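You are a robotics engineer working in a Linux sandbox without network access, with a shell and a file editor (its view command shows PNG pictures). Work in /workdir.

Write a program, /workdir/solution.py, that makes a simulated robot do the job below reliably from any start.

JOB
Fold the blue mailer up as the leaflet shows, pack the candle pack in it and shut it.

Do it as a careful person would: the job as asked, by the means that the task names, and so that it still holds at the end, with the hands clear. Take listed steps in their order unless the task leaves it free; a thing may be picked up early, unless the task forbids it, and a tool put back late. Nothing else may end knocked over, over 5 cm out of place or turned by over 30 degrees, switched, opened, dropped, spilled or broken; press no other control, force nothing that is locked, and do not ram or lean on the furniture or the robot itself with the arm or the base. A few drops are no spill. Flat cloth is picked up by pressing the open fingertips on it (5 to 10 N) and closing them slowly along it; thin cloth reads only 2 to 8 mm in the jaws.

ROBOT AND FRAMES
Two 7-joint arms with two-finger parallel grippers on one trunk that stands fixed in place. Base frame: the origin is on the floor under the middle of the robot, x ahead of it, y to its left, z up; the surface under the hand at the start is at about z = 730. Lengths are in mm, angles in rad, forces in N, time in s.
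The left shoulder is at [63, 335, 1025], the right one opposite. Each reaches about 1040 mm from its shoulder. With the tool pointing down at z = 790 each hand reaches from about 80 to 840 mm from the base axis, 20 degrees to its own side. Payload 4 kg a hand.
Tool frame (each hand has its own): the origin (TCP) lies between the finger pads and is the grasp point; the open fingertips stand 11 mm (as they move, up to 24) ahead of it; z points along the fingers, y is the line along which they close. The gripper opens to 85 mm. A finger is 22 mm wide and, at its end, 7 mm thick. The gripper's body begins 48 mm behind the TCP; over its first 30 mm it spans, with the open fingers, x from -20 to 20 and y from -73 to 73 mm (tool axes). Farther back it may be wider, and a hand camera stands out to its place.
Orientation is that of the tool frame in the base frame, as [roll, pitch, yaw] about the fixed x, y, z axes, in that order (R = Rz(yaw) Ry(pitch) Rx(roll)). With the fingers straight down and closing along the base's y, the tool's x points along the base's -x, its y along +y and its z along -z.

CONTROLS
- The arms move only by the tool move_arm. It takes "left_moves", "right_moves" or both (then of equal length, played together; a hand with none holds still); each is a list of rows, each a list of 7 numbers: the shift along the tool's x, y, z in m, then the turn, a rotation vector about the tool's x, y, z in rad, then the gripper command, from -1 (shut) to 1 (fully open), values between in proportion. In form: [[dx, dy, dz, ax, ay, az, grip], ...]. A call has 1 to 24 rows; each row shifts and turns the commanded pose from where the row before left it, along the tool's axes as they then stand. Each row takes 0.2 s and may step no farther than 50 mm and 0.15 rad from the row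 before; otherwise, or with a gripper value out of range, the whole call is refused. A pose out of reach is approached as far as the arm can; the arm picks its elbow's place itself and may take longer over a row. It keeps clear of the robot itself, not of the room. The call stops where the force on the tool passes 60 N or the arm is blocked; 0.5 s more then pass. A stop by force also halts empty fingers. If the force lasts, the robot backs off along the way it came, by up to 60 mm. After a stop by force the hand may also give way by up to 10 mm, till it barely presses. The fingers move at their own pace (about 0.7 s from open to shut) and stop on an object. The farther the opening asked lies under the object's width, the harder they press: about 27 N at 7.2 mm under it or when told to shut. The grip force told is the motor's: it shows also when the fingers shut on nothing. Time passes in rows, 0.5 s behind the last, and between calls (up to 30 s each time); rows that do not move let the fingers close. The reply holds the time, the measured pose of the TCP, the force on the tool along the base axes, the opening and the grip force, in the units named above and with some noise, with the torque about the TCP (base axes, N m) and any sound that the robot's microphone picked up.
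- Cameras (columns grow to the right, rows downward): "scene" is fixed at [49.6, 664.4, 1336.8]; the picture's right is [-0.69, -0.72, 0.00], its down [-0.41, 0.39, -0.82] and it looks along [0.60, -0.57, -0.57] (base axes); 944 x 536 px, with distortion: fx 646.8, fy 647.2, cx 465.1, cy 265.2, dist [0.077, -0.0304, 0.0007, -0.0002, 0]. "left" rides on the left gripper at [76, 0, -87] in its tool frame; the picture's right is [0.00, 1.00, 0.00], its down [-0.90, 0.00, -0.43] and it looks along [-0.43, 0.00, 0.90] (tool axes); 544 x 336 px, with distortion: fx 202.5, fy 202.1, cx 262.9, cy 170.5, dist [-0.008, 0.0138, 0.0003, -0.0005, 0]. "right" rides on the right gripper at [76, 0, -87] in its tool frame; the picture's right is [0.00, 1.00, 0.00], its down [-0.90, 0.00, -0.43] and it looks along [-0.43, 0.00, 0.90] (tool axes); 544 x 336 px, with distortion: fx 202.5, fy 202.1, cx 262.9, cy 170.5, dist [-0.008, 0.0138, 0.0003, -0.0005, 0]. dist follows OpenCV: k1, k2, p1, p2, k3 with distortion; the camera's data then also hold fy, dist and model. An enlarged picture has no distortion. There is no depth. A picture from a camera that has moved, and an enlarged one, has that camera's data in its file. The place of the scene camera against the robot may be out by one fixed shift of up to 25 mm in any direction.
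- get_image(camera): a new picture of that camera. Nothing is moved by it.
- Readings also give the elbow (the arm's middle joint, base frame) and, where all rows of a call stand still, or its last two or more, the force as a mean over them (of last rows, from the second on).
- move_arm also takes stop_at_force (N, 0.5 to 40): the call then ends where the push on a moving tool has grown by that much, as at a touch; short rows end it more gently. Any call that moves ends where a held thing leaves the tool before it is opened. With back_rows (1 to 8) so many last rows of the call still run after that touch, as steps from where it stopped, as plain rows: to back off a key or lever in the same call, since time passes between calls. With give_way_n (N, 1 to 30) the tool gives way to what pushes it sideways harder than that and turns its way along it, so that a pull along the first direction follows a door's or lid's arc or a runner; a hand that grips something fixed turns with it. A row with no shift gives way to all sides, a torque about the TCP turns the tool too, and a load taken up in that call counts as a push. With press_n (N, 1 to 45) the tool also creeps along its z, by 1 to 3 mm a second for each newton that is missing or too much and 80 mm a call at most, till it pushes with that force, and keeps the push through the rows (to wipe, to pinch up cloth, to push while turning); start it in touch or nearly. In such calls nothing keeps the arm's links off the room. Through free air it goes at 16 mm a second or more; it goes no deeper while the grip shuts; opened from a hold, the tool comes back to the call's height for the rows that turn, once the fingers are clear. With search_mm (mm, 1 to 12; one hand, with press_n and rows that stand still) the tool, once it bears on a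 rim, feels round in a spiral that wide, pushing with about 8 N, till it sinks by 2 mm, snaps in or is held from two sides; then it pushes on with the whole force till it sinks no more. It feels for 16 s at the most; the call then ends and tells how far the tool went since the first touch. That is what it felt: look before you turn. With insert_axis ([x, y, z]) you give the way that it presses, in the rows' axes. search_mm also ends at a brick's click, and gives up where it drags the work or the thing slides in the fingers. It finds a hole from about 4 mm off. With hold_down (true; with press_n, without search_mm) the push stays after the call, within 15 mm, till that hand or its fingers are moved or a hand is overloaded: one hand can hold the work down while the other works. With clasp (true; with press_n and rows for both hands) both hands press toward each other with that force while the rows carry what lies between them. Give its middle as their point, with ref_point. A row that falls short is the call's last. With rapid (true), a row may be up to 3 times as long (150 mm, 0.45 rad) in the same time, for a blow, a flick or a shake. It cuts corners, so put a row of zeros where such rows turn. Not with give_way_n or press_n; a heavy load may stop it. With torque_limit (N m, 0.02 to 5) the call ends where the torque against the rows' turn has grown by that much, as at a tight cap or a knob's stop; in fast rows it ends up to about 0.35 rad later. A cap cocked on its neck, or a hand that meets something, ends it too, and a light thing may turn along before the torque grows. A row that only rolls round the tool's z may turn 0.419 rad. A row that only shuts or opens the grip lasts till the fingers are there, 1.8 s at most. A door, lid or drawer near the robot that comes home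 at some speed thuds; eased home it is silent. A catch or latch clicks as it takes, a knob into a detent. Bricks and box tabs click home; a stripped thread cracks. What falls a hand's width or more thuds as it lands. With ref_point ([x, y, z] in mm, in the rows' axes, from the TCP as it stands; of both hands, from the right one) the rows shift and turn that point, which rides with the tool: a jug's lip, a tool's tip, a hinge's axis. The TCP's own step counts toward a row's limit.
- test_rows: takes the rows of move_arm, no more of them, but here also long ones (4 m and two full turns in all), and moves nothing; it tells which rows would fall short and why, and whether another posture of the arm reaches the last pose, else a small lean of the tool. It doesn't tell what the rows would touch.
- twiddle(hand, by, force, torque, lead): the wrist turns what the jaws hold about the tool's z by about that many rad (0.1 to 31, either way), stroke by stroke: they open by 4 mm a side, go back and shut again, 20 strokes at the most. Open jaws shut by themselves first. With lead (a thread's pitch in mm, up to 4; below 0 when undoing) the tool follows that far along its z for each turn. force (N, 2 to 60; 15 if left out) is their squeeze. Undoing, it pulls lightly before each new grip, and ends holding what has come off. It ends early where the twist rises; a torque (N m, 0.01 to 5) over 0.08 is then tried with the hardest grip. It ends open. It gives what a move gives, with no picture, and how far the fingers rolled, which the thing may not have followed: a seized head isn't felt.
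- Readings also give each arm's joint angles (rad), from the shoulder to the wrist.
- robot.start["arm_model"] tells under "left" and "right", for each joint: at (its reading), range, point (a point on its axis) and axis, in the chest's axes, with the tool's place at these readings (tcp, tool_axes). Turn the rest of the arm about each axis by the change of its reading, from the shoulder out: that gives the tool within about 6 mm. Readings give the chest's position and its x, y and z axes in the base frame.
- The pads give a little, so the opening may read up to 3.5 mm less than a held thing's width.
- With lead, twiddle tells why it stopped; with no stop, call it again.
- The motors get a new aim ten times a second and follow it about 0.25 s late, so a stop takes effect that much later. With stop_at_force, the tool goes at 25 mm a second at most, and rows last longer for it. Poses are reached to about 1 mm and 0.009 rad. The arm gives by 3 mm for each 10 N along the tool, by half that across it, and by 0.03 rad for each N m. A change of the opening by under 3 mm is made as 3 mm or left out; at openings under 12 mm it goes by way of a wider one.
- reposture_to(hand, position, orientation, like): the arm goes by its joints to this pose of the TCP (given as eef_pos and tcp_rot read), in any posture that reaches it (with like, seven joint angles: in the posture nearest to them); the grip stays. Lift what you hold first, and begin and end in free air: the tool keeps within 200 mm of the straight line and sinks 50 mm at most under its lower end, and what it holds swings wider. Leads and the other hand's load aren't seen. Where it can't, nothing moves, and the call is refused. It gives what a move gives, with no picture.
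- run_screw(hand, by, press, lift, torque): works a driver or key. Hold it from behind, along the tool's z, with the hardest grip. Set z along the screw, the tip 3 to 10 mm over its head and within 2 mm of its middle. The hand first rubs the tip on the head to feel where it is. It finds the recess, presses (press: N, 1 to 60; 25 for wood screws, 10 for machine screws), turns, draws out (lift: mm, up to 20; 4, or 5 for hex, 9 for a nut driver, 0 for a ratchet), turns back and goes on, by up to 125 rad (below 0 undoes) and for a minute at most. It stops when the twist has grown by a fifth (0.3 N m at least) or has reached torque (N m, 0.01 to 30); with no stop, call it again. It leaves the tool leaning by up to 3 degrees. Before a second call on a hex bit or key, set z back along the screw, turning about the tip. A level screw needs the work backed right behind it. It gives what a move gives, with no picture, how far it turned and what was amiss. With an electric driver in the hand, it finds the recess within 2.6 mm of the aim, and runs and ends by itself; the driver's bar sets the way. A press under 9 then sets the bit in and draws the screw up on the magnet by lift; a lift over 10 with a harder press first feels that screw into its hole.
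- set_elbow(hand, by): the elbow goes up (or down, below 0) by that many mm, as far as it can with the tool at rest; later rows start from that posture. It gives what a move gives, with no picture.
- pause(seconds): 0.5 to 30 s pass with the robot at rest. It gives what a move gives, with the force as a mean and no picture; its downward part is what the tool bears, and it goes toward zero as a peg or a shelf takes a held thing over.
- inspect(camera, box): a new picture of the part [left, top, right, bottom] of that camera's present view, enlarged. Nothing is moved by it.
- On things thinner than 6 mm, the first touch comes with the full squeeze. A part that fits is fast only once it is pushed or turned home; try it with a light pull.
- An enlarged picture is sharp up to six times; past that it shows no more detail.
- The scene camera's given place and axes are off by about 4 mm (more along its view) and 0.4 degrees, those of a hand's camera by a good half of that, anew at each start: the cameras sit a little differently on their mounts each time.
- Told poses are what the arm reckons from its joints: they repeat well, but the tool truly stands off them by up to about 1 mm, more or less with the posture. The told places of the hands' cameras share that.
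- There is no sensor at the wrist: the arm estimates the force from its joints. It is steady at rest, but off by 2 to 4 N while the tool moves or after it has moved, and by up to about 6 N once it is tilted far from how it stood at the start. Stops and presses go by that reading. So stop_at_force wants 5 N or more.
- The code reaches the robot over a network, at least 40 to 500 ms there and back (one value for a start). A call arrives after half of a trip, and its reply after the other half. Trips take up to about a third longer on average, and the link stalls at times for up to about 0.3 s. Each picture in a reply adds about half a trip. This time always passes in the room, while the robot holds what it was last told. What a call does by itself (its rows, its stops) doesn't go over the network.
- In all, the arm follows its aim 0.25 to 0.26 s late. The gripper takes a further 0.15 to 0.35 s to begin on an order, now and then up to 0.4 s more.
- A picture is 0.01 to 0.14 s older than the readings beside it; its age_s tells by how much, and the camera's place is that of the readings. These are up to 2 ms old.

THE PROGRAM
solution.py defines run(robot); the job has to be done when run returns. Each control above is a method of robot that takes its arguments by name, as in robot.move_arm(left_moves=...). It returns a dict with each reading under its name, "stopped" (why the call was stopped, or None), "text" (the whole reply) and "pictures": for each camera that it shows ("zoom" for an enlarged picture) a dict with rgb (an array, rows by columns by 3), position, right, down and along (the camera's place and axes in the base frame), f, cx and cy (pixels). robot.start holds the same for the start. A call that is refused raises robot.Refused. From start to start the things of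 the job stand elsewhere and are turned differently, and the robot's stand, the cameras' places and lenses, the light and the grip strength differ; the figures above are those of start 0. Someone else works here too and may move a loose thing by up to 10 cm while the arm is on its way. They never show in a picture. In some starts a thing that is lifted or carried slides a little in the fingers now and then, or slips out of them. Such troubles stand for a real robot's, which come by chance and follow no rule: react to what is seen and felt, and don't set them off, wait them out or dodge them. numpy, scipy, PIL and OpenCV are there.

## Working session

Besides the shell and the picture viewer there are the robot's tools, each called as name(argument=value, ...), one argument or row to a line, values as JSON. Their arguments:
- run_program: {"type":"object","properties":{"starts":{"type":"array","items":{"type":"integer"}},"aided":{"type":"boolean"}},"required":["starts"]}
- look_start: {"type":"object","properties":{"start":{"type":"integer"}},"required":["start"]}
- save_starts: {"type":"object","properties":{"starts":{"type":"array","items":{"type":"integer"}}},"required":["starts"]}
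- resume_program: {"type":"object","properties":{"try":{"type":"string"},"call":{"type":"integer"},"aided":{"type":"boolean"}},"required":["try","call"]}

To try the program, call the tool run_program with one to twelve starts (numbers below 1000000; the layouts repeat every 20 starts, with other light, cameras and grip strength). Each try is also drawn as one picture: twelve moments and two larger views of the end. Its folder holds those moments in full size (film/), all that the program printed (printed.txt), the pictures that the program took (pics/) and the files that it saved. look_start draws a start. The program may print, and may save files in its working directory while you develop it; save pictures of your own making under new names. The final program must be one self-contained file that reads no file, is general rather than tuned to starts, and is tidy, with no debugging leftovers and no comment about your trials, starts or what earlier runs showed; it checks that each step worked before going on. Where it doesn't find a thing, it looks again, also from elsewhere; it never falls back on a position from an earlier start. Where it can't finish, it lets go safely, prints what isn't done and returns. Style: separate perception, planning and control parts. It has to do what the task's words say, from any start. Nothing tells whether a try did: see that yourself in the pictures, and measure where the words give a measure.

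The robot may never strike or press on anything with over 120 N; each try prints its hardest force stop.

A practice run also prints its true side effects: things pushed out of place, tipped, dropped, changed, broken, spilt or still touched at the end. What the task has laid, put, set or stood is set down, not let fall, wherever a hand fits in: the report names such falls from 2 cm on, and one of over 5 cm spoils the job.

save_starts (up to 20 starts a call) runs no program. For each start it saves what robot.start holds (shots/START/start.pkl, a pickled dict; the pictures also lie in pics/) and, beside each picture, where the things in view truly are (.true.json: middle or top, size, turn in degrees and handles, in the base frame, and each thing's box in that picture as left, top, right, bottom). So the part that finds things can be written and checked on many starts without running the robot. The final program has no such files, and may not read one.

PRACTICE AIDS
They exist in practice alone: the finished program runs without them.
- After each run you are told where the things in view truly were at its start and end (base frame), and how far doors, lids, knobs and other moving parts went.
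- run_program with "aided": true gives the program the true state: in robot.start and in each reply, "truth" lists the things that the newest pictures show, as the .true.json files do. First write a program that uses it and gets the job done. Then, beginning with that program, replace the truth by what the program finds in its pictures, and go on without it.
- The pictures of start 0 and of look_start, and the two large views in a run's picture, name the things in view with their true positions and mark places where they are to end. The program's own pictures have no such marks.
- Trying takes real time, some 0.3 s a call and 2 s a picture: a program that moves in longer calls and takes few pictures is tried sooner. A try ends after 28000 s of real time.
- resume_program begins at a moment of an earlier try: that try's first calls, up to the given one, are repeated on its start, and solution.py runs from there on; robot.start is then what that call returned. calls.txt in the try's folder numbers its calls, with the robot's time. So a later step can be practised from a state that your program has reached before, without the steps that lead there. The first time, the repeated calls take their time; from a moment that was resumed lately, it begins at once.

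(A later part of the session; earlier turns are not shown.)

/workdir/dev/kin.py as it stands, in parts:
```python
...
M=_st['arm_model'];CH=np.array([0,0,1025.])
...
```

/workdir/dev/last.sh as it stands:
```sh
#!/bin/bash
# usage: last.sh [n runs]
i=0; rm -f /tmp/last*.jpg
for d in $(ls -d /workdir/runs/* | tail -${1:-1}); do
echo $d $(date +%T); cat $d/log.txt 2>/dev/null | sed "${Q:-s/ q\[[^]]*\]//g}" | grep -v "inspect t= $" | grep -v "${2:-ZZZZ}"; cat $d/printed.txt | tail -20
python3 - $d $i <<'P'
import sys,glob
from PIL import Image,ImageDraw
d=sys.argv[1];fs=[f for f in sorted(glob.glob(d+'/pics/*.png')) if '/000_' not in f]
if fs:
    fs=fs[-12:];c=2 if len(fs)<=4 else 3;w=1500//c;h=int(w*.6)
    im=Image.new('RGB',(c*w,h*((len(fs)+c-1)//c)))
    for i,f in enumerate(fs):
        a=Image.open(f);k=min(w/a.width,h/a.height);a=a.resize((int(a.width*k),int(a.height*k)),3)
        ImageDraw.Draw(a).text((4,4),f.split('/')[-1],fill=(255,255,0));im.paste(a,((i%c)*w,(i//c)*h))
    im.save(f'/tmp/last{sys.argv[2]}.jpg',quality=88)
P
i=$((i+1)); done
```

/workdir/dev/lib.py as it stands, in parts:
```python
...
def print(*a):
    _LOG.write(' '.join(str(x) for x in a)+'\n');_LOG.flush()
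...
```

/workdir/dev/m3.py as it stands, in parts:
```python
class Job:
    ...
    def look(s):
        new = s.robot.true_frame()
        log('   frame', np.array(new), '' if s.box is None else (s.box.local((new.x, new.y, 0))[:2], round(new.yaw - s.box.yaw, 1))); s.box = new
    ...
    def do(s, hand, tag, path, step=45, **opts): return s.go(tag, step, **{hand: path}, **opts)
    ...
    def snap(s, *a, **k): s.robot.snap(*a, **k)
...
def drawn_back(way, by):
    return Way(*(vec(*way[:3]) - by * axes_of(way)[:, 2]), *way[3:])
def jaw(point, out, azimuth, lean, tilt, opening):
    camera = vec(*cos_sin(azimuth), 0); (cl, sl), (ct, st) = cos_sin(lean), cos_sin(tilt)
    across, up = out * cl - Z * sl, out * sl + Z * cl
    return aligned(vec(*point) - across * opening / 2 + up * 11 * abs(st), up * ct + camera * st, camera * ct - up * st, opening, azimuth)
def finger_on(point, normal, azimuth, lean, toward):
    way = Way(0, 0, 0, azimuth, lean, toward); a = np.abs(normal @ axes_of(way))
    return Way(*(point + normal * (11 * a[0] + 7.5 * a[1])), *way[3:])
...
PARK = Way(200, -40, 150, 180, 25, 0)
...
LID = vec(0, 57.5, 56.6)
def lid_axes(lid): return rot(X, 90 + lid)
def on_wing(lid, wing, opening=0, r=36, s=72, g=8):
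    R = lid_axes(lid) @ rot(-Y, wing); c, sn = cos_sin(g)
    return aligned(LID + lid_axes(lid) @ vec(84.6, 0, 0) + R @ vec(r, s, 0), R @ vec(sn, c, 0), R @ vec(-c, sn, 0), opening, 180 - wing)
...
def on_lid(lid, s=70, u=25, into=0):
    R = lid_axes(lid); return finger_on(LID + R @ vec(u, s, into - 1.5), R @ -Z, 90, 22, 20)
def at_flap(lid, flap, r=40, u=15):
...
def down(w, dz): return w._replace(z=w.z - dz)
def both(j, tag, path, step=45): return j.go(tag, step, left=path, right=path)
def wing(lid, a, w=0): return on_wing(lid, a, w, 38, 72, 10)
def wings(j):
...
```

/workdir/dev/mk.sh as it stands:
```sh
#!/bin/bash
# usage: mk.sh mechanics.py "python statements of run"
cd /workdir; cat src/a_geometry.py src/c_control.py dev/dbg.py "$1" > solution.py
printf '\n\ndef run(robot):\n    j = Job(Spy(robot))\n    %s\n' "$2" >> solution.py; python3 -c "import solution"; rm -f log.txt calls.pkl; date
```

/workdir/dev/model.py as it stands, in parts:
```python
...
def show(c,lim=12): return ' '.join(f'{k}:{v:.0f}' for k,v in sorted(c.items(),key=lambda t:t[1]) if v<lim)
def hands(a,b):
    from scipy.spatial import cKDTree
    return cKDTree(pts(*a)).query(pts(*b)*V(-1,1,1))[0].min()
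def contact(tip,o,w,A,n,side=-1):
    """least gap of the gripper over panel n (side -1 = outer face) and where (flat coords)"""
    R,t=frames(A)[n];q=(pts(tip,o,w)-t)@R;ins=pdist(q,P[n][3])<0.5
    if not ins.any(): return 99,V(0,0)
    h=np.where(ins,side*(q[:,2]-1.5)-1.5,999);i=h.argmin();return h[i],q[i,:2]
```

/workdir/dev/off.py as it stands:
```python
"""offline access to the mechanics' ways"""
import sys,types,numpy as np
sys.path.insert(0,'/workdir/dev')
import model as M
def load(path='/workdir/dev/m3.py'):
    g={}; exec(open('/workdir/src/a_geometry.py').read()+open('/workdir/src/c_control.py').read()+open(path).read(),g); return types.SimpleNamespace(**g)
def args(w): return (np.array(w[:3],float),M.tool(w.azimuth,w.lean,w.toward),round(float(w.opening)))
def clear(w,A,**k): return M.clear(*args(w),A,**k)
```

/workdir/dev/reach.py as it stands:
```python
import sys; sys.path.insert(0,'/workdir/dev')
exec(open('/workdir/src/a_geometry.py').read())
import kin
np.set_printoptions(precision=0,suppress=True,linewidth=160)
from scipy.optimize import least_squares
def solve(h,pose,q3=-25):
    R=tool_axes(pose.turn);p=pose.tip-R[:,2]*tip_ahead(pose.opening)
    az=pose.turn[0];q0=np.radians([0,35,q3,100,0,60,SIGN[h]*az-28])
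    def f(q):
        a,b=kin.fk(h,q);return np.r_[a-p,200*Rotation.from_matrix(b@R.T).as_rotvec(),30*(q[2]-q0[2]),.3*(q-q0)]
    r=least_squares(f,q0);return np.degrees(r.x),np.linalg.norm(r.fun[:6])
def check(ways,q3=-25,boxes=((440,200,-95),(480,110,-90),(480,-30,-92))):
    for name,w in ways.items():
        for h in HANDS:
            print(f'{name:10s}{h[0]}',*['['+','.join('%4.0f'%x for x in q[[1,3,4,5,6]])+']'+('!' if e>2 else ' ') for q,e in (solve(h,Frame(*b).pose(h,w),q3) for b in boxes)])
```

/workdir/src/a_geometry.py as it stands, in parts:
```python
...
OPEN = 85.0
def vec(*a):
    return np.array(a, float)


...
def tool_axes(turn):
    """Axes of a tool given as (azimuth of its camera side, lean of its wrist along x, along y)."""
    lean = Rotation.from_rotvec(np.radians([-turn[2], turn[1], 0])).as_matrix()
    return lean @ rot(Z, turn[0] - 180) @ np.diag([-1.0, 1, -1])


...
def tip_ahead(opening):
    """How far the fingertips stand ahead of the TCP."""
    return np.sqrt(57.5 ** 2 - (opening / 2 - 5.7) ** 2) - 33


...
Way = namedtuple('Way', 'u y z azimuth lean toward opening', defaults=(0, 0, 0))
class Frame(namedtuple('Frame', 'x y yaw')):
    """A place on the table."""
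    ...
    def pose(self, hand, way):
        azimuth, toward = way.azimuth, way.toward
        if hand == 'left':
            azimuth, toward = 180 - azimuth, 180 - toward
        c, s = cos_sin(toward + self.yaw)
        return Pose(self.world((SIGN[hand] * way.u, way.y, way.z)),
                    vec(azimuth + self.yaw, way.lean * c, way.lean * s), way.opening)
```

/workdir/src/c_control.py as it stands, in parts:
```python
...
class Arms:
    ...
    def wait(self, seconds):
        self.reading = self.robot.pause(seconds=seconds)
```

View /tmp/last0.jpg

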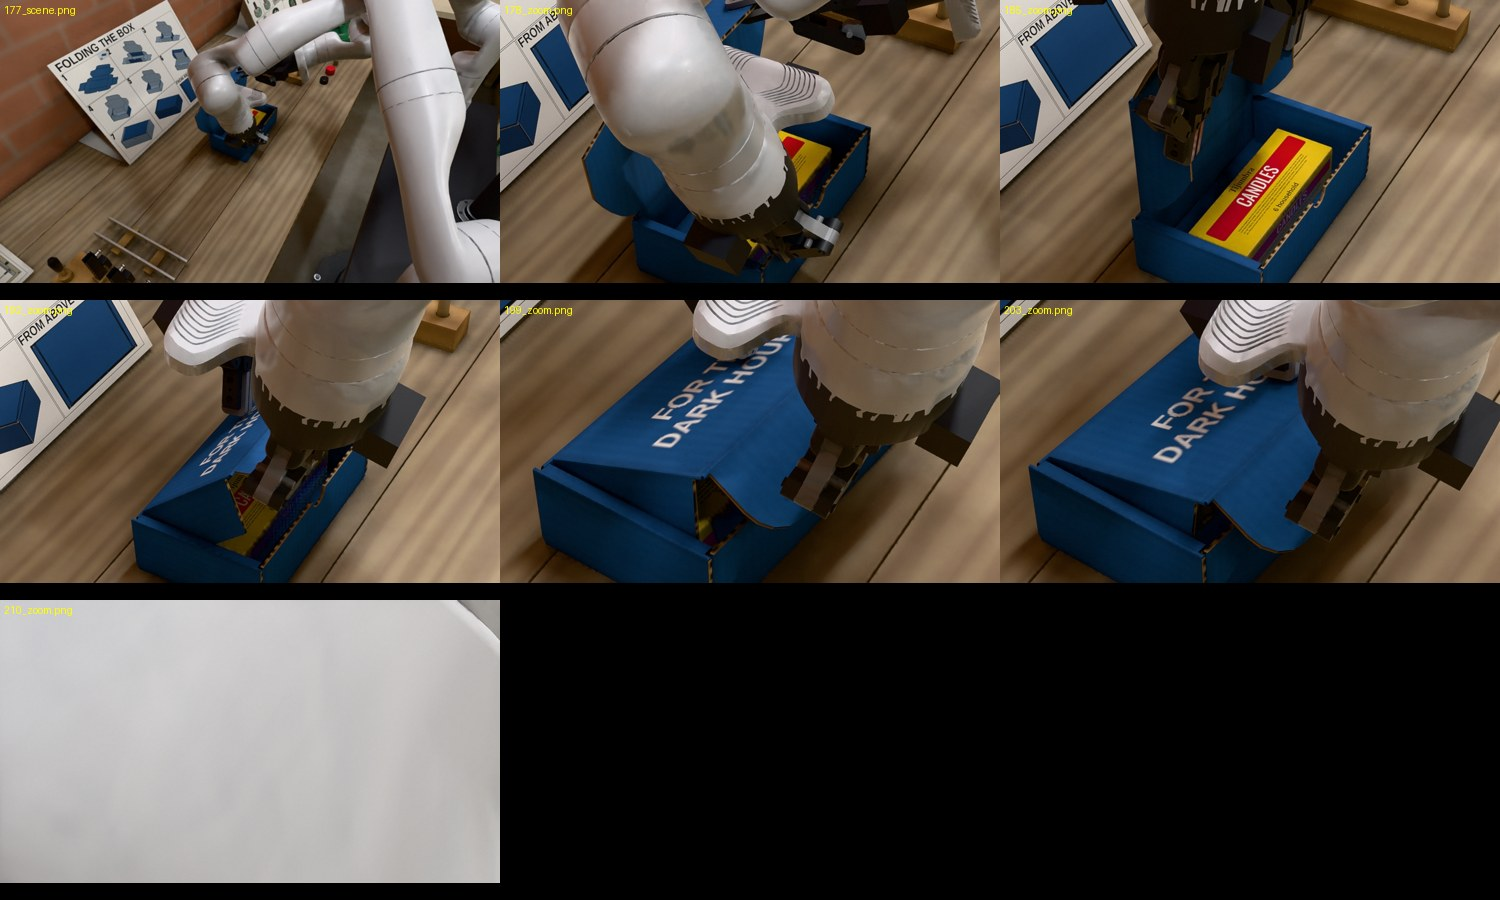

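```bash
cd /workdir
python3 - <<'P'
s=open('dev/m3.py').read()
a=s.index('def wing(lid'); 
s=s[:a]+'''def wing(lid, a, w=0): return on_wing(lid, a, w, 38, 72, 8)
def wings(j):
    w = wing(0, 0, 30)
    both(j, 'to wings', [drawn_back(w, 70), w] + [wing(0, 0)] * 3, 30)
    both(j, 'roll', [wing(0, a) for a in (24, 48, 72, 96)])
    both(j, 'swing', [down(wing(a, 95), 3) for a in (10, 20, 28)])
    both(j, 'swing', [down(wing(a, 95), 4) for a in (36, 42, 46)])
def astride(y, z, u=22): return jaw((u, y, z), -Y, 0, 0, 14, 70)
def over_flap(lid, flap, r=36): return astride(*(LID + lid_axes(lid) @ vec(0, 109.6, 0) + lid_axes(lid + flap) @ vec(0, r, -1.5))[1:])
def shut(j):
    w = wing(46, 92, 14); on = lambda a, s, into=0: on_lid(a, s, 50, into)
    off = [down(wing(46, 94), 1)] + [w] * 3 + [drawn_back(w, 50)]
    j.do('left', 'let go', off + [Way(130, -70, 195, 60, 25, -30, 30)], 30)
    first = over_flap(47, 33)
    j.do('left', 'to flap', [drawn_back(first, 50), first], 25)
    stop = lambda y, z, u=15: Way(u, y, z, 90, 28, 75, OPEN)
    j.do('right', 'let go', off + [Way(170, -60, 170, 90, 28, -20, 30)], 30); j.look()
    j.do('right', 'to stop', [Way(190, 60, 150, 90, 20, 40, OPEN), stop(100, 90, 100), stop(85, 35), stop(70, 25)], 30)
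    for s in ((50, 45), (52, 60), (54, 75), (56, 90), (58, 106)): j.do('left', 'fold', over_flap(*s), 8)
    j.snap((0, 0, 60), 130)
    for s in ((-48, 74), (-49, 68), (-50, 62)): j.do('left', 'enter', astride(*s), 6)
    j.snap((0, 0, 60), 130)
    j.do('right', 'to lid', [stop(85, 35), stop(100, 100, 100)._replace(opening=0), on(75, 70, -40), on(78, 70)], 30)
    j.do('left', 'leave', [astride(-58, 64), astride(-58, 130, 40), PARK._replace(azimuth=0, lean=10)], 30)
    j.do('right', 'close', [on(84, 80), on(90, 92), on(90, 92, 10)], 8); j.arms.wait(10)
    j.do('right', 'leave', [on(90, 92, -30), PARK._replace(azimuth=90)], 20); j.arms.wait(10)
    j.do('left', 'view', Way(150, -150, 200, 0, 10, 0, 70)); j.snap((0, 0, 40), 130); j.robot.get_image(camera='left')
'''
open('dev/m3.py','w').write(s)
P
cat > /tmp/t.py <<'P'
import sys; sys.path.insert(0,'/workdir/dev')
import off, model as M
g=off.load()
B=dict(fw=90,bw=90,lfe=90,rfe=90,lbe=90,rbe=90,low=90,row=90,lwt=90,rwt=90,liw=90,riw=90)
R=g.Way(15,70,25,90,28,75,85)
for lid,a in ((47,33),(50, 45), (52, 60), (54, 75), (56, 90), (58, 106)):
    A=dict(B,lid=lid,tf=a,llw=90,rlw=90);L=g.over_flap(lid,a)
    print(lid,a,g.vec(*L[:3]),M.show(off.clear(L,A)),M.contact(*off.args(L),A,'lid'),'|',M.show(off.clear(R,A)),'| hands %.0f'%M.hands(off.args(L),off.args(R)))
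L=g.astride(-50,62);print(M.hands(off.args(L),off.args(R)),M.hands(off.args(L),off.args(g.on_lid(78,70,50))),M.contact(*off.args(L),dict(A,lid=78),'lid'))
L=g.over_flap(47,33)
for w in (g.wing(46,94),g.drawn_back(g.wing(46,94),50),g.Way(170, -60, 170, 90, 28, -20, 30),g.Way(190, 60, 150, 90, 20, 40, 85),g.Way(100,100,90,90,28,75,85)): print('%.0f'%M.hands(off.args(L),off.args(w)))
import reach
reach.check({'L':g.over_flap(47,33),'stop':R,'wing':g.wing(46,94)},boxes=((545,10,-90),(580,90,-90)))
P
python3 /tmp/t.py; dev/mk.sh dev/m3.py "j.box = Frame(542.7, 10, -89.7); wings(j); shut(j)"; grep -n "^ *14[6-9]\|^ *15[0-2]" runs/039_start4/calls.txt | cut -c1-150
```

```text
47 33 [ 22.  -22.8 141.7] tf:-15 (np.float64(28.57288415581451), array([ 32.7, 200.3])) | bw:-23 | hands 52
50 45 [ 22.  -27.5 128.1] tf:-15 (np.float64(19.742736336808402), array([ 32.7, 193.3])) | bw:-23 | hands 55
52 60 [ 22.  -27.8 114.6] tf:-15 lid:12 (np.float64(11.785050211881957), array([ 32.7, 184.6])) | bw:-23 | hands 51
54 75 [ 22.  -25.1 102.2] tf:-16 lid:6 (np.float64(5.847651734012866), array([ 32.7, 174.5])) | bw:-23 | hands 44
56 90 [ 22.  -19.7  91.5] tf:-17 lid:2 (np.float64(2.202696146423021), array([ 32.7, 163.8])) | bw:-23 | hands 40
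58 106 [ 22.  -11.8  83.1] lid:-41 tf:-21 (np.float64(-39.698392672904205), array([ 32.7, 217.8])) | bw:-23 | hands 37
33.84938851589404 16.26257026984632 (np.float64(-19.088288945991003), array([ 32.7, 220.3]))
37
57
146
147
99
L         l [  39,  87,   4,  50,-122]  [  40,  86,   3,  52,-112] 
L         r [  40,  85,   5,  50,-124]  [  49,  67,   9,  58,-130] 
stop      l [  89,  -1,   8, 112, -24]! [  89,  -1,  10, 112, -17]!
stop      r [  89,  -1,   7, 110, -26]! [  89,  -1,   6, 101, -30]!
wing      l [  49, 132, -57, -68,  10]  [  49, 137, -41, -69,  10] 
wing      r [  49, 129, -60, -67,  12]  [  52, 113, -68, -63,  25] 
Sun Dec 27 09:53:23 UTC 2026
146:146 347.0 s move_arm
147:147 349.7 s move_arm
148:148 353.4 s move_arm
149:149 357.9 s move_arm
150:150 361.4 s move_arm
151:151 361.6 s inspect
152:152 364.2 s move_arm
```

```bash
cd /workdir && python3 - <<'P'
s=open('dev/m3.py').read()
s=s.replace("def astride(y, z, u=22): return jaw((u, y, z), -Y, 0, 0, 14, 70)","def astride(y, z, u=8): return jaw((u, y, z), -Y, 0, 0, 24, 70)")
s=s.replace("stop = lambda y, z, u=15: Way(u, y, z, 90, 28, 75, OPEN)","stop = lambda y, z, u=-12: Way(u, y, z, 90, 42, 17, 30)")
s=s.replace("[Way(190, 60, 150, 90, 20, 40, OPEN), stop(100, 90, 100), stop(85, 35), stop(70, 25)]","[Way(190, 60, 150, 90, 25, 17, 30), stop(95, 70, 60), stop(85, 32, 0), stop(70, 28)]")
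s=s.replace("[stop(85, 35), stop(100, 100, 100)._replace(opening=0), on(75, 70, -40), on(78, 70)]","[stop(85, 32), stop(95, 80, 60)._replace(opening=0), on(75, 70, -30), on(78, 70)]")
s=s.replace("on = lambda a, s, into=0: on_lid(a, s, 50, into)","on = lambda a, s, into=0: on_lid(a, s, 55, into)")
s=s.replace("return finger_on(LID + R @ vec(u, s, into - 1.5), R @ -Z, 90, 22, 20)","return finger_on(LID + R @ vec(u, s, into - 1.5), R @ -Z, 90, 28, 10)")
open('dev/m3.py','w').write(s)
P
cat > /tmp/t.py <<'P'
import sys; sys.path.insert(0,'/workdir/dev')
import off, model as M
g=off.load()
B=dict(fw=90,bw=90,lfe=90,rfe=90,lbe=90,rbe=90,low=90,row=90,lwt=90,rwt=90,liw=90,riw=90)
R=g.Way(-12,70,28,90,42,17,30)
for lid,a in ((47,33),(50, 45), (52, 60), (54, 75), (56, 90), (58, 106)):
    A=dict(B,lid=lid,tf=a,llw=90,rlw=90);L=g.over_flap(lid,a)
    print(lid,a,g.vec(*L[:3]),M.show(off.clear(L,A)),M.contact(*off.args(L),A,'lid'),'|',M.show(off.clear(R,A)),M.contact(*off.args(R),A,'bw'),'| hands %.0f'%M.hands(off.args(L),off.args(R)))
L=g.astride(-50,62);print(M.hands(off.args(L),off.args(R)),M.hands(off.args(L),off.args(g.on_lid(78,70,55))),M.show(off.clear(L,dict(A,lid=70,tf=104),skip=12)))
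L=g.over_flap(47,33)
for w in (g.wing(46,94),g.drawn_back(g.wing(46,94),50),g.Way(170, -60, 170, 90, 28, -20, 30),g.Way(190, 60, 150, 90, 25, 17, 30),g.Way(60,95,70,90,42,17,30)): print('%.0f'%M.hands(off.args(L),off.args(w)))
import reach
reach.check({'L':g.over_flap(47,33),'stop':R,'wing':g.wing(46,94)},boxes=((545,10,-90),(580,90,-90)))
P
python3 /tmp/t.py; dev/mk.sh dev/m3.py "j.box = Frame(542.7, 10, -89.7); wings(j); shut(j)"
```

```text
47 33 [  8.  -22.8 143.5] tf:-15 (np.float64(28.57288415581451), array([ 18. , 200.3])) | bw:-21 lid:2 table:12 (np.float64(-0.9963023988904011), array([ 32.3, 101.4])) | hands 54
50 45 [  8.  -27.5 129.9] tf:-15 (np.float64(19.74273633680838), array([ 18. , 193.3])) | bw:-21 lid:2 table:12 (np.float64(-0.9963023988904011), array([ 32.3, 101.4])) | hands 53
52 60 [  8.  -27.8 116.5] tf:-15 lid:12 (np.float64(11.785050211881957), array([ 18. , 184.6])) | bw:-21 lid:2 table:12 (np.float64(-0.9963023988904011), array([ 32.3, 101.4])) | hands 51
54 75 [  8.  -25.1 104. ] tf:-15 lid:6 (np.float64(5.847651734012866), array([ 18. , 174.5])) | bw:-21 lid:2 table:12 (np.float64(-0.9963023988904011), array([ 32.3, 101.4])) | hands 44
56 90 [  8.  -19.7  93.4] tf:-17 lid:2 (np.float64(2.202696146423021), array([ 18. , 163.8])) | bw:-21 lid:2 table:12 (np.float64(-0.9963023988904011), array([ 32.3, 101.4])) | hands 36
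58 106 [  8.  -11.8  85. ] lid:-41 tf:-21 (np.float64(-39.698392672904205), array([ 18. , 217.8])) | bw:-21 lid:2 table:12 (np.float64(-0.9963023988904011), array([ 32.3, 101.4])) | hands 27
24.156480378336063 40.887860486543666 tf:-21 lid:2
26
54
151
171
95
L         l [  39,  91,  -9,  43,-108]  [  40,  89, -10,  48, -99] 
L         r [  40,  90,  -8,  43,-111]  [  47,  74,  -3,  48,-120] 
stop      l [  69,  62, -22,  59,   2]  [  72,  53, -19,  68,   4] 
stop      r [  69,  60, -22,  58,   0]  [  77,  40, -19,  66,  -9] 
wing      l [  49, 132, -57, -68,  10]  [  49, 137, -41, -69,  10] 
wing      r [  49, 129, -60, -67,  12]  [  52, 113, -68, -63,  25] 
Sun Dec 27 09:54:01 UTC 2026
```

```bash
cd /workdir && dev/mk.sh dev/m3.py "j.box = Frame(543.0, 9.2, -90); drag(j, j.box); flap(j); wings(j); shut(j)"
```

```text
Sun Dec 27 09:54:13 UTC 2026
```

resume_program(
  try="runs/036_start4",
  call=138,
  aided=true,
)

```text
start 4: the program ran to its end; ended at 433 s after 37 calls; force stops 0; side effects: none; picture: runs/040_start4/film.png
truly, at the start (base frame, mm): blue mailer middle [478.0, 100.0, 731.0], turned -66.0 degrees; candle pack middle [644.0, -190.0, 748.0], turned -6.0 degrees; blue mailer inside top [482.0, 102.0, 733.0], turned -66.0 degrees; cooker leg middle [510.0, -315.0, 798.0], turned -90.0 degrees; cooker leg middle [555.0, -315.0, 798.0], turned -90.0 degrees; cooker leg middle [600.0, -315.0, 798.0], turned -90.0 degrees; cooker leg middle [645.0, -315.0, 798.0], turned -90.0 degrees; blue mailer right inner wall middle [554.0, -68.0, 731.0], turned to 0.0 degrees (shut 90.0, open 0.0); blue mailer right wall top middle [541.0, -41.0, 731.0], turned to 0.0 degrees (shut 90.0, open 0.0); blue mailer right front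 ear middle [451.0, -41.0, 731.0], turned to -0.0 degrees (shut 90.0, open 0.0); blue mailer right outer wall middle [529.0, -13.0, 731.0], turned to -0.0 degrees (shut 90.0, open 0.0); blue mailer left back ear middle [506.0, 241.0, 731.0], turned to 0.0 degrees (shut 90.0, open 0.0); wick knob middle [427.0, -355.0, 739.0], turned 90.0 degrees; blue mailer left outer wall middle [428.0, 213.0, 731.0], turned to -0.0 degrees (shut 90.0, open 0.0); blue mailer back wall middle [555.0, 134.0, 731.0], turned to -0.0 degrees (shut 90.0, open 0.0); blue mailer left wall top middle [416.0, 241.0, 731.0], turned to 0.0 degrees (shut 90.0, open 0.0)
truly, at the end (base frame, mm): blue mailer middle [557.0, 50.0, 731.0], turned -153.0 degrees; candle pack middle [549.0, 54.0, 751.0], turned -150.0 degrees; blue mailer inside top [559.0, 46.0, 733.0], turned -153.0 degrees; cooker leg middle [510.0, -315.0, 798.0], turned -90.0 degrees; cooker leg middle [555.0, -315.0, 798.0], turned -90.0 degrees; cooker leg middle [600.0, -315.0, 798.0], turned -90.0 degrees; blue mailer right lid wing middle [481.0, -14.0, 834.0], turned to 53.4 degrees (shut 90.0, open 0.0); blue mailer tuck flap middle [563.0, 39.0, 913.0], turned to -2.9 degrees (shut 90.0, open 0.0); blue mailer front wall middle [531.0, 100.0, 759.0], turned to 90.2 degrees (shut 90.0, open 0.0); blue mailer right wall top middle [475.0, 7.0, 787.0], turned to 87.5 degrees (shut 90.0, open 0.0); wick knob middle [427.0, -355.0, 739.0], turned 90.0 degrees; blue mailer lid middle [574.0, 17.0, 838.0], turned to 18.0 degrees (shut 90.0, open 0.0); blue mailer right front ear middle [460.0, 35.0, 758.0], turned to 89.5 degrees (shut 90.0, open 0.0); blue mailer right outer wall middle [472.0, 5.0, 759.0], turned to 89.5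 degrees (shut 90.0, open 0.0); blue mailer right inner wall middle [478.0, 9.0, 760.0], turned to 91.8 degrees (shut 90.0, open 0.0); blue mailer back wall middle [583.0, 0.0, 759.0], turned to 91.3 degrees (shut 90.0, open 0.0)
truly, parts that move: blue mailer right inner wall turns from 90 (shut) to 0 (open) degrees: 0 at the start, 0 to 91.8 on the way, 91.8 at the end; blue mailer right wall top turns from 90 (shut) to 0 (open) degrees: 0 at the start, 0 to 87.5 on the way, 87.5 at the end; blue mailer right front ear turns from 90 (shut) to 0 (open) degrees: -0 at the start, -0 to 89.5 on the way, 89.5 at the end; blue mailer right outer wall turns from 90 (shut) to 0 (open) degrees: -0 at the start, -0 to 89.5 on the way, 89.5 at the end; blue mailer left back ear turns from 90 (shut) to 0 (open) degrees: 0 at the start, 0 to 0 on the way, 0 at the end; blue mailer left outer wall turns from 90 (shut) to 0 (open) degrees: -0 at the start, -0 to 89.5 on the way, 89.5 at the end; blue mailer back wall turns from 90 (shut) to 0 (open) degrees: -0 at the start, -0 to 91.4 on the way, 91.3 at the end; blue mailer left wall top turns from 90 (shut) to 0 (open) degrees: 0 at the start, 0 to 91.7 on the way, 91.4 at the end
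```

```bash
cd /workdir && dev/last.sh | tail -32
```

```text
[8] tilt back t=347.0 R(46,49,189) F(1,-0,0) w3.3 -> bw=90 lid=0 tf=21
[9] off t=349.7 R(200,20,240) F(-0,0,0) w30.0 -> tf=29
[10] release t=353.4 L(200,-20,200) F(0,-3,-0) w30.9 -> bm=(-1,0,1|0,0) cp=(1,-5,21|0,0)
   frame [542.7  10.  -89.7] (array([-1. , -0.1]), np.float64(0.3))
[11] to wings t=357.9 L(122,58,129) F(0,-1,-1) w2.7 R(123,57,128) F(0,1,0) w2.7 -> bm=(0,0,2|-0,0) cp=(2,-4,21|-0,0)
[12] roll t=361.2 L(81,20,129) F(4,-1,4) w3.3 R(82,19,128) F(3,3,-1) w2.7 -> bm=(-1,0,1|-0,0) cp=(1,-5,21|-1,0) llw=97 rlw=94
[13] swing t=363.5 L(81,-9,101) F(0,1,5) w2.7 R(82,-10,101) F(2,5,1) w2.7 -> bm=(0,3,1|-0,0) bw=91 cp=(2,-2,21|-0,0) lid=28 llw=96
[14] swing t=366.4 L(81,-20,75) F(-4,-0,-1) w3.3 R(82,-22,75) F(0,3,1) w3.3 -> bm=(0,4,3|-1,1) cp=(2,-1,22|-1,1) lid=49 llw=95 rlw=93 tf=25
[15] let go t=368.7 L(83,-40,93) F(-0,-0,-2) w14.1 left hand out of reach, approached as far as the arm can: row 6 (row 6: the arm would meet the robot's body; short by 25.0 mm and 0.0 rad) -> bm=(1,5,2|-1,1) cp=(3,-1,22|-1,1) llw=88 rlw=94 tf=26
   NOT OK
[16] to flap t=372.1 L(69,-36,120) F(-0,-2,-2) w43.2 left hand out of reach, approached as far as the arm can: row 5 (row 5: the arm would meet the other arm; short by 7.0 mm and 0.122 rad) -> bm=(0,9,5|-4,2) cp=(3,4,24|-4,2) lid=48 rlw=91 tf=-17
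   NOT OK
[17] let go t=379.5 R(171,-60,170) F(1,-1,-1) w30.0 -> bm=(1,9,1|-5,0) cp=(2,4,21|-5,0) lid=24 llw=54 rlw=69 tf=-3
   frame [552.    9.2 -94.9] (array([0.8, 9.3]), np.float64(-5.2))
[18] to stop t=383.2 R(-11,69,27) F(2,2,-0) w30.0 -> bm=(0,-1,1|-0,0) cp=(2,-6,21|-0,0)
[19] fold t=391.0 L(8,-28,132) F(1,-3,-0) w70.5 -> bm=(-6,-3,1|-8,0) bw=90 cp=(-4,-8,21|-8,0) lid=9 rlw=54 tf=-9
[20] fold t=392.2 L(8,-28,117) F(2,-1,-0) w70.5 -> bm=(-7,-4,1|-9,0) bw=89 cp=(-5,-8,21|-8,0) tf=-6
[21] fold t=393.4 L(8,-25,105) F(0,-3,0) w70.5 -> bm=(-8,-4,1|-9,0) cp=(-5,-8,21|-9,0) lid=8 tf=-4
[22] fold t=394.4 L(8,-20,94) F(1,-3,2) w70.5 -> bm=(-9,-4,1|-11,0) cp=(-7,-10,21|-10,0) lid=6 tf=-3
[23] fold t=395.5 L(7,-12,86) F(2,-5,3) w69.9 -> bm=(-12,-4,2|-14,0) cp=(-11,-10,21|-14,0) lid=2
[24] inspect t= -> bm=(-12,-4,1|-14,0)
[25] enter t=397.0 L(8,-13,79) F(2,-1,2) w70.5 -> bm=(-12,-5,1|-15,0) cp=(-12,-10,21|-14,0)
[26] enter t=398.1 L(8,-14,74) F(2,-1,1) w70.5 -> rlw=53
[27] enter t=399.2 L(8,-15,68) F(1,-2,3) w70.5 -> lid=3
[29] to lid t=402.2 R(56,-11,77) F(2,1,2) -> bm=(-34,6,1|-54,0) bw=90 cp=(-38,-2,21|-51,0) lid=13
[30] leave t=405.1 L(200,-40,150) F(-1,-1,-1) 
[31] close t=407.0 R(57,-35,55) F(2,-1,6) -> bm=(-41,2,1|-58,0) bw=91 cp=(-43,-7,21|-55,0) lid=18 lwt=91
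[32] pause t=417.7 L(200,-40,150) F(-1,-1,-1) R(57,-35,54) F(2,-1,6) -> cp=(-44,-7,21|-55,0)
[33] leave t=420.4 R(202,-40,150) F(1,0,-1) 
[34] pause t=431.1 L(200,-40,150) F(-0,-1,-0) R(201,-40,150) F(1,0,-1) 
[35] view t=432.6 L(150,-150,200) F(1,-1,1) w69.9 
[37] get_image t= 
```

```bash
cd /workdir && cat dev/kin.py; grep -h "^\[7[124]\]\|^\[7[67]\]" runs/036_start4/log.txt | cut -c1-220; grep -h "^\[[679]\]" runs/038_start4/log.txt | cut -c1-220;  grep -h "^\[1[568]\]" runs/039_start4/log.txt | cut -c1-220; grep -h "^\[1[4567]\]" runs/040_start4/log.txt | cut -c1-220
```

```text
import pickle,numpy as np
from scipy.spatial.transform import Rotation as Ro
from scipy.optimize import least_squares
_st=pickle.load(open('/workdir/shots/0/start.pkl','rb'))
M=_st['arm_model'];CH=np.array([0,0,1025.])
def fk(h,q,pts=False):
    m=M[h];R=np.eye(3);t=np.zeros(3);P=[]
    for i in range(7):
        p=np.array(m['point'][i]);Ri=Ro.from_rotvec(np.array(m['axis'][i])/np.linalg.norm(m['axis'][i])*(q[i]-m['at'][i])).as_matrix()
        P.append(R@p+t+CH);t=t+R@(p-Ri@p);R=R@Ri
    o=(R@np.array(m['tcp'])+t+CH,R@np.array(m['tool_axes']).T)
    return (*o,np.array(P)) if pts else o
def ik(h,p,R,q0,w=0.3):
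    lo,hi=np.array(M[h]['range']).T;q0=np.clip(q0,lo+1e-3,hi-1e-3)
    def f(q):
        a,b=fk(h,q);return np.r_[a-p,200*Ro.from_matrix(b@R.T).as_rotvec(),w*(q-q0)]
    r=least_squares(f,q0,bounds=(lo,hi));return r.x,np.linalg.norm(r.fun[:6])
[71] swing t=340.0 L(82,-8,102) F(-3,2,4) w3.3 q[90,78,98,122,83,-60,-146] R(82,-7,104) F(-1,4,4) w3.3 q[58,34,21,118,79,13,-125] -> bm=(0,2,1|0,0) cp=(2,-3,21|0,0) lid=27 llw=94
[72] swing t=342.4 L(82,-19,81) F(-4,2,2) w3.3 q[101,96,95,134,58,-54,-144] R(82,-19,82) F(-1,3,4) w3.3 q[48,45,-7,129,121,55,-176] -> cp=(2,-4,21|0,0) lid=44
[74] let go t=347.9 R(132,-21,191) F(1,-0,-1) q[-32,42,-69,102,32,44,-45] -> bm=(-1,2,1|1,0) bw=91 cp=(1,-4,21|1,0) rlw=87
[76] on t=352.5 L(83,-21,75) F(1,1,2) w2.7 q[101,84,78,135,34,-36,-119] R(26,8,109) F(0,2,2) q[-7,60,-59,75,30,61,-46] -> bm=(-1,1,1|0,0) cp=(1,-5,21|0,0) lid=48 rlw=88
[77] let go t=359.9 L(111,-91,190) F(1,-0,-1) q[-34,24,-62,123,12,21,-30] -> bm=(0,-1,1|0,0) cp=(1,-6,21|0,0) llw=88
[6] swing t=343.6 L(81,-19,77) F(-3,2,4) w3.3 q[102,90,86,134,47,-43,-133] R(83,-20,77) F(0,2,4) w3.3 q[44,49,-14,130,122,63,-176] -> bm=(0,3,1|-1,0) cp=(2,-3,21|-1,0) lid=47
[7] let go t=351.3 L(131,-69,191) F(1,-1,-2) q[-34,26,-58,117,7,27,-23] -> bm=(-1,2,2|-1,0) bw=91 cp=(1,-4,21|-1,0) lid=48 llw=88
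[9] let go t=358.5 R(132,-71,190) F(0,0,-1) q[-39,40,-79,116,46,36,-61] -> bm=(1,2,1|-1,0) cp=(3,-4,21|-1,0) lid=46 llw=87 rlw=87 tf=25
[15] swing t=368.6 L(81,-19,79) F(-2,0,-1) w3.3 q[96,114,113,133,63,-76,-158] R(82,-20,79) F(0,5,-2) w3.3 q[90,56,59,129,21,-17,-86] stops so far: 1 stopped in row 3 (left hand): the arm was blocked (arm near the robot's
[16] let go t=374.9 R(130,-20,190) F(1,0,-0) q[-10,27,-30,102,-11,41,-7] stops so far: 1 -> bm=(0,6,3|-0,1) bw=91 cp=(2,1,22|-0,1) rlw=87 tf=29
[18] let go t=386.8 L(110,-90,191) F(0,1,-1) q[-33,22,-60,123,10,19,-30] stops so far: 1 -> bm=(0,1,1|-0,0) cp=(1,-1,21|-0,0) llw=87 rlw=88
[14] swing t=366.4 L(81,-20,75) F(-4,-0,-1) w3.3 q[99,113,109,134,60,-71,-158] R(82,-22,75) F(0,3,1) w3.3 q[99,75,74,132,36,-30,-115] -> bm=(0,4,3|-1,1) cp=(2,-1,22|-1,1) lid=49 llw=95 rlw=93 tf=25
[15] let go t=368.7 L(83,-40,93) F(-0,-0,-2) w14.1 q[99,116,118,137,65,-79,-157] left hand out of reach, approached as far as the arm can: row 6 (row 6: the arm would meet the robot's body; short by 25.0 mm and 0.0 rad) 
[16] to flap t=372.1 L(69,-36,120) F(-0,-2,-2) w43.2 q[81,107,132,130,71,-105,-175] left hand out of reach, approached as far as the arm can: row 5 (row 5: the arm would meet the other arm; short by 7.0 mm and 0.122 rad)
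[17] let go t=379.5 R(171,-60,170) F(1,-1,-1) w30.0 q[-38,34,-59,113,11,32,-21] -> bm=(1,9,1|-5,0) cp=(2,4,21|-5,0) lid=24 llw=54 rlw=69 tf=-3
```

View /workdir/runs/040_start4/film.png

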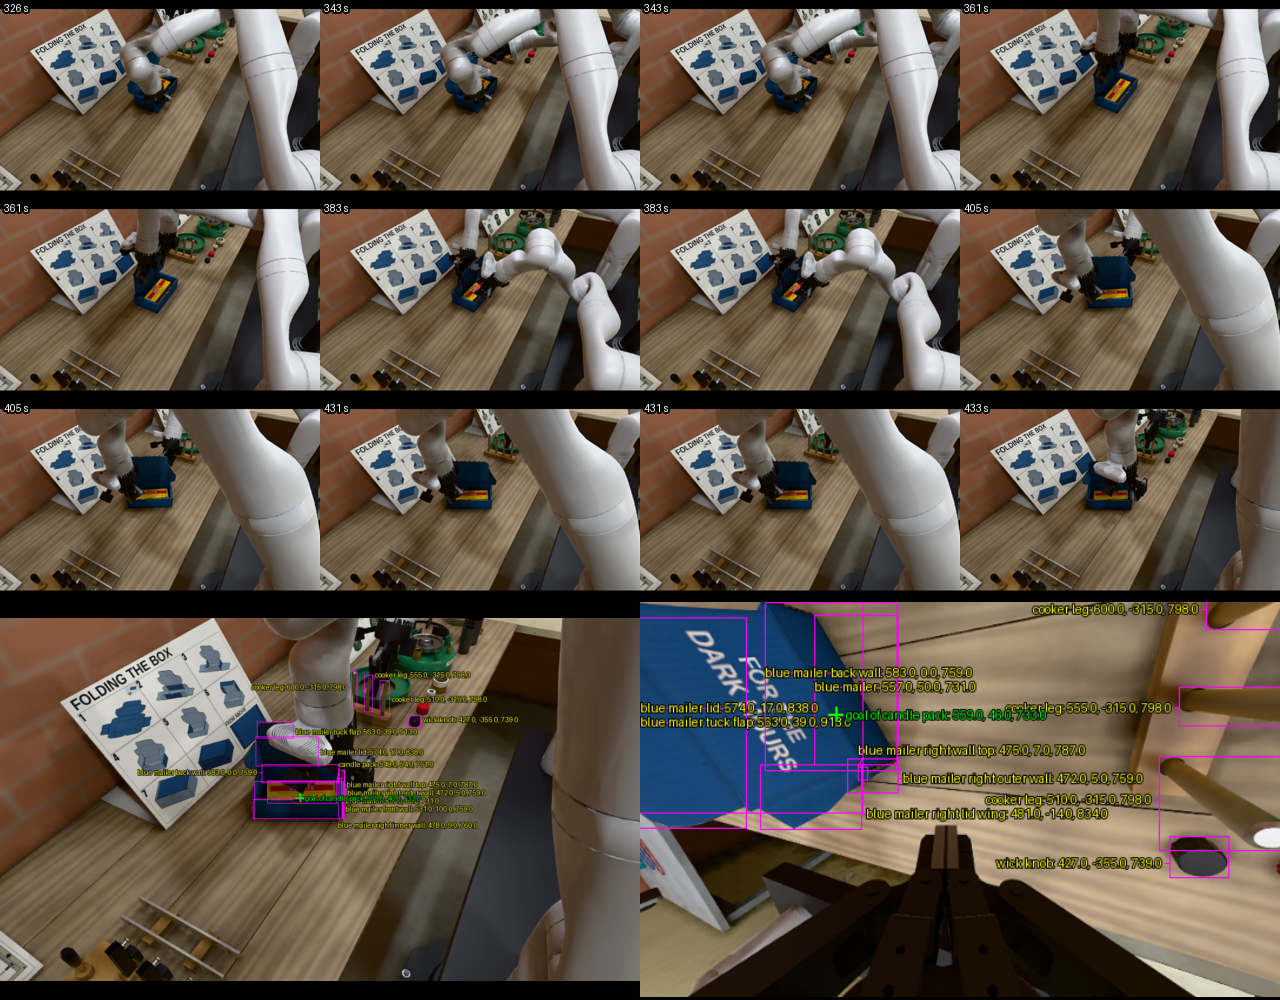

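```bash
cd /workdir && grep -h "^\[1[0-4]\]" runs/040_start4/log.txt | cut -c1-200; cat > /tmp/t.py <<'P'
import sys; sys.path.insert(0,'/workdir/dev')
import numpy as np, kin, off
np.set_printoptions(precision=0,suppress=True,linewidth=170)
for h,q in (('left',[99,113,109,134,60,-71,-158]),('left',[90,78,98,122,83,-60,-146]),('right',[48,45,-7,129,121,55,-176]),('right',[99,75,74,132,36,-30,-115]),('right',[-38,34,-59,113,11,32,-21])):
    p,R,P=kin.fk(h,np.radians(q),True); print(h,q,'elbow',P[3],'wrist',P[5],'tcp',p)
print(np.degrees(kin.M['left']['range']).T)
g=off.load()
from scipy.optimize import least_squares
from scipy.spatial.transform import Rotation
def solve(h,pose,q3,q0):
    R=g.tool_axes(pose.turn);p=pose.tip-R[:,2]*g.tip_ahead(pose.opening)
    def f(q):
        a,b=kin.fk(h,q);return np.r_[a-p,200*Rotation.from_matrix(b@R.T).as_rotvec(),30*(q[2]-np.radians(q3)),.3*(q-q0)]
    r=least_squares(f,q0);return r.x,np.linalg.norm(r.fun[:6])
for box in ((545,10,-90),(590,10,-90),(590,90,-90)):
  for q3 in (-25,-60,-90):
    for h in ('left','right'):
        q=np.radians([0,35,q3,100,0,60,-60]);out=[]
        for w in [g.wing(0,0),g.wing(0,48),g.wing(0,95),g.wing(15,95),g.wing(30,95),g.wing(46,95),g.drawn_back(g.wing(46,95),50)]:
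            q,e=solve(h,g.Frame(*box).pose(h,w),q3,q);out.append(np.degrees(q))
        print(box,q3,h[0],*[o[4:6] for o in out[2:]],out[-1],kin.fk(h,q,True)[2][3])
P
python3 /tmp/t.py
```

```text
[10] release t=353.4 L(200,-20,200) F(0,-3,-0) w30.9 q[51,47,81,92,125,-88,-55] -> bm=(-1,0,1|0,0) cp=(1,-5,21|0,0)
[11] to wings t=357.9 L(122,58,129) F(0,-1,-1) w2.7 q[48,59,74,77,116,-86,-67] R(123,57,128) F(0,1,0) w2.7 q[-8,56,-56,73,40,69,45] -> bm=(0,0,2|-0,0) cp=(2,-4,21|-0,0)
[12] roll t=361.2 L(81,20,129) F(4,-1,4) w3.3 q[67,68,93,88,110,-86,-165] R(82,19,128) F(3,3,-1) w2.7 q[15,41,-27,83,28,56,-55] -> bm=(-1,0,1|-0,0) cp=(1,-5,21|-1,0) llw=97 rlw=94
[13] swing t=363.5 L(81,-9,101) F(0,1,5) w2.7 q[91,78,98,122,83,-59,-147] R(82,-10,101) F(2,5,1) w2.7 q[66,36,32,120,77,6,-123] -> bm=(0,3,1|-0,0) bw=91 cp=(2,-2,21|-0,0) lid=28 llw=96
[14] swing t=366.4 L(81,-20,75) F(-4,-0,-1) w3.3 q[99,113,109,134,60,-71,-158] R(82,-22,75) F(0,3,1) w3.3 q[99,75,74,132,36,-30,-115] -> bm=(0,4,3|-1,1) cp=(2,-1,22|-1,1) lid=49 llw=95 rlw=93 tf=25
left [99, 113, 109, 134, 60, -71, -158] elbow [ 13. -52. 855.] wrist [ 254.   87. 1003.] tcp [504.  87. 820.]
left [90, 78, 98, 122, 83, -60, -146] elbow [  73.  -83. 1106.] wrist [ 337.   87. 1102.] tcp [521.  89. 853.]
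right [48, 45, -7, 129, 121, 55, -176] elbow [ 263. -113. 1323.] wrist [ 257.  -66. 1012.] tcp [508. -69. 832.]
right [99, 75, 74, 132, 36, -30, -115] elbow [   6.   75. 1128.] wrist [ 255.  -73. 1005.] tcp [505. -75. 823.]
right [-38, 34, -59, 113, 11, 32, -21] elbow [ 237. -479. 1377.] wrist [ 431. -312. 1195.] tcp [ 482. -178.  921.]
[[-175. -126. -175.    2. -175. -117. -175.]
 [ 175.  126.  175.  145.  175.  117.  175.]]
(545, 10, -90) -25 l [26. 54.] [53. 36.] [100.  39.] [123.  68.] [115.  67.] [  39.   43.  -25.  136.  115.   67. -172.] [ 286.  154. 1334.]
(545, 10, -90) -25 r [26. 55.] [52. 37.] [97. 40.] [120.  67.] [113.  66.] [  41.   43.  -25.  133.  113.   66. -169.] [ 280. -145. 1332.]
(545, 10, -90) -60 l [54. 68.] [76. 57.] [104.  66.] [125.  98.] [115.  96.] [  18.   61.  -60.  135.  115.   96. -158.] [ 409.  229. 1237.]
(545, 10, -90) -60 r [55. 69.] [75. 59.] [102.  67.] [123.  97.] [114.  96.] [  20.   61.  -60.  132.  114.   96. -157.] [ 406. -215. 1235.]
(545, 10, -90) -90 l [78. 91.] [93. 88.] [113. 101.] [143. 130.] [128. 133.] [  11.   91.  -90.  135.  128.  133. -136.] [ 475.  261. 1026.]
(545, 10, -90) -90 r [79. 92.] [94. 89.] [113. 102.] [143. 129.] [128. 132.] [  13.   91.  -90.  132.  128.  132. -135.] [ 472. -246. 1027.]
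(590, 10, -90) -25 l [26. 58.] [50. 38.] [98. 37.] [126.  64.] [120.  64.] [  32.   44.  -25.  131.  120.   64. -166.] [ 307.  181. 1331.]
(590, 10, -90) -25 r [26. 60.] [49. 39.] [95. 38.] [123.  63.] [117.  63.] [  35.   44.  -25.  128.  117.   63. -164.] [ 303. -170. 1329.]
(590, 10, -90) -60 l [55. 72.] [75. 59.] [104.  64.] [128.  92.] [121.  92.] [  11.   61.  -60.  131.  121.   92. -150.] [ 420.  269. 1234.]
(590, 10, -90) -60 r [56. 73.] [75. 60.] [103.  65.] [127.  92.] [119.  92.] [  13.   61.  -60.  128.  119.   92. -149.] [ 418. -253. 1232.]
(590, 10, -90) -90 l [81. 92.] [95. 88.] [116.  98.] [146. 121.] [135. 126.] [   4.   91.  -90.  130.  135.  126. -125.] [ 480.  310. 1027.]
(590, 10, -90) -90 r [81. 93.] [96. 89.] [116.  98.] [146. 121.] [135. 125.] [   7.   91.  -90.  127.  135.  125. -125.] [ 479. -291. 1027.]
(590, 90, -90) -25 l [25. 54.] [50. 31.] [112.  33.] [139.  67.] [133.  67.] [  21.   43.  -25.  142.  133.   67. -172.] [ 329.  234. 1334.]
(590, 90, -90) -25 r [27. 66.] [48. 46.] [85. 44.] [112.  62.] [106.  63.] [  42.   47.  -25.  116.  106.   63. -155.] [ 290. -128. 1314.]
(590, 90, -90) -60 l [54. 68.] [75. 52.] [110.  58.] [136.  92.] [128.  92.] [  -1.   61.  -60.  141.  128.   92. -151.] [ 423.  343. 1237.]
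(590, 90, -90) -60 r [58. 78.] [75. 67.] [100.  70.] [123.  91.] [115.  92.] [  23.   64.  -60.  115.  115.   92. -144.] [ 409. -195. 1217.]
(590, 90, -90) -90 l [79. 90.] [94. 84.] [116.  93.] [148. 120.] [135. 125.] [  -7.   91.  -90.  141.  135.  125. -124.] [ 476.  394. 1026.]
(590, 90, -90) -90 r [84. 95.] [98. 92.] [118. 100.] [145. 118.] [136. 123.] [  16.   90.  -90.  115.  136.  123. -122.] [ 467. -222. 1028.]
```

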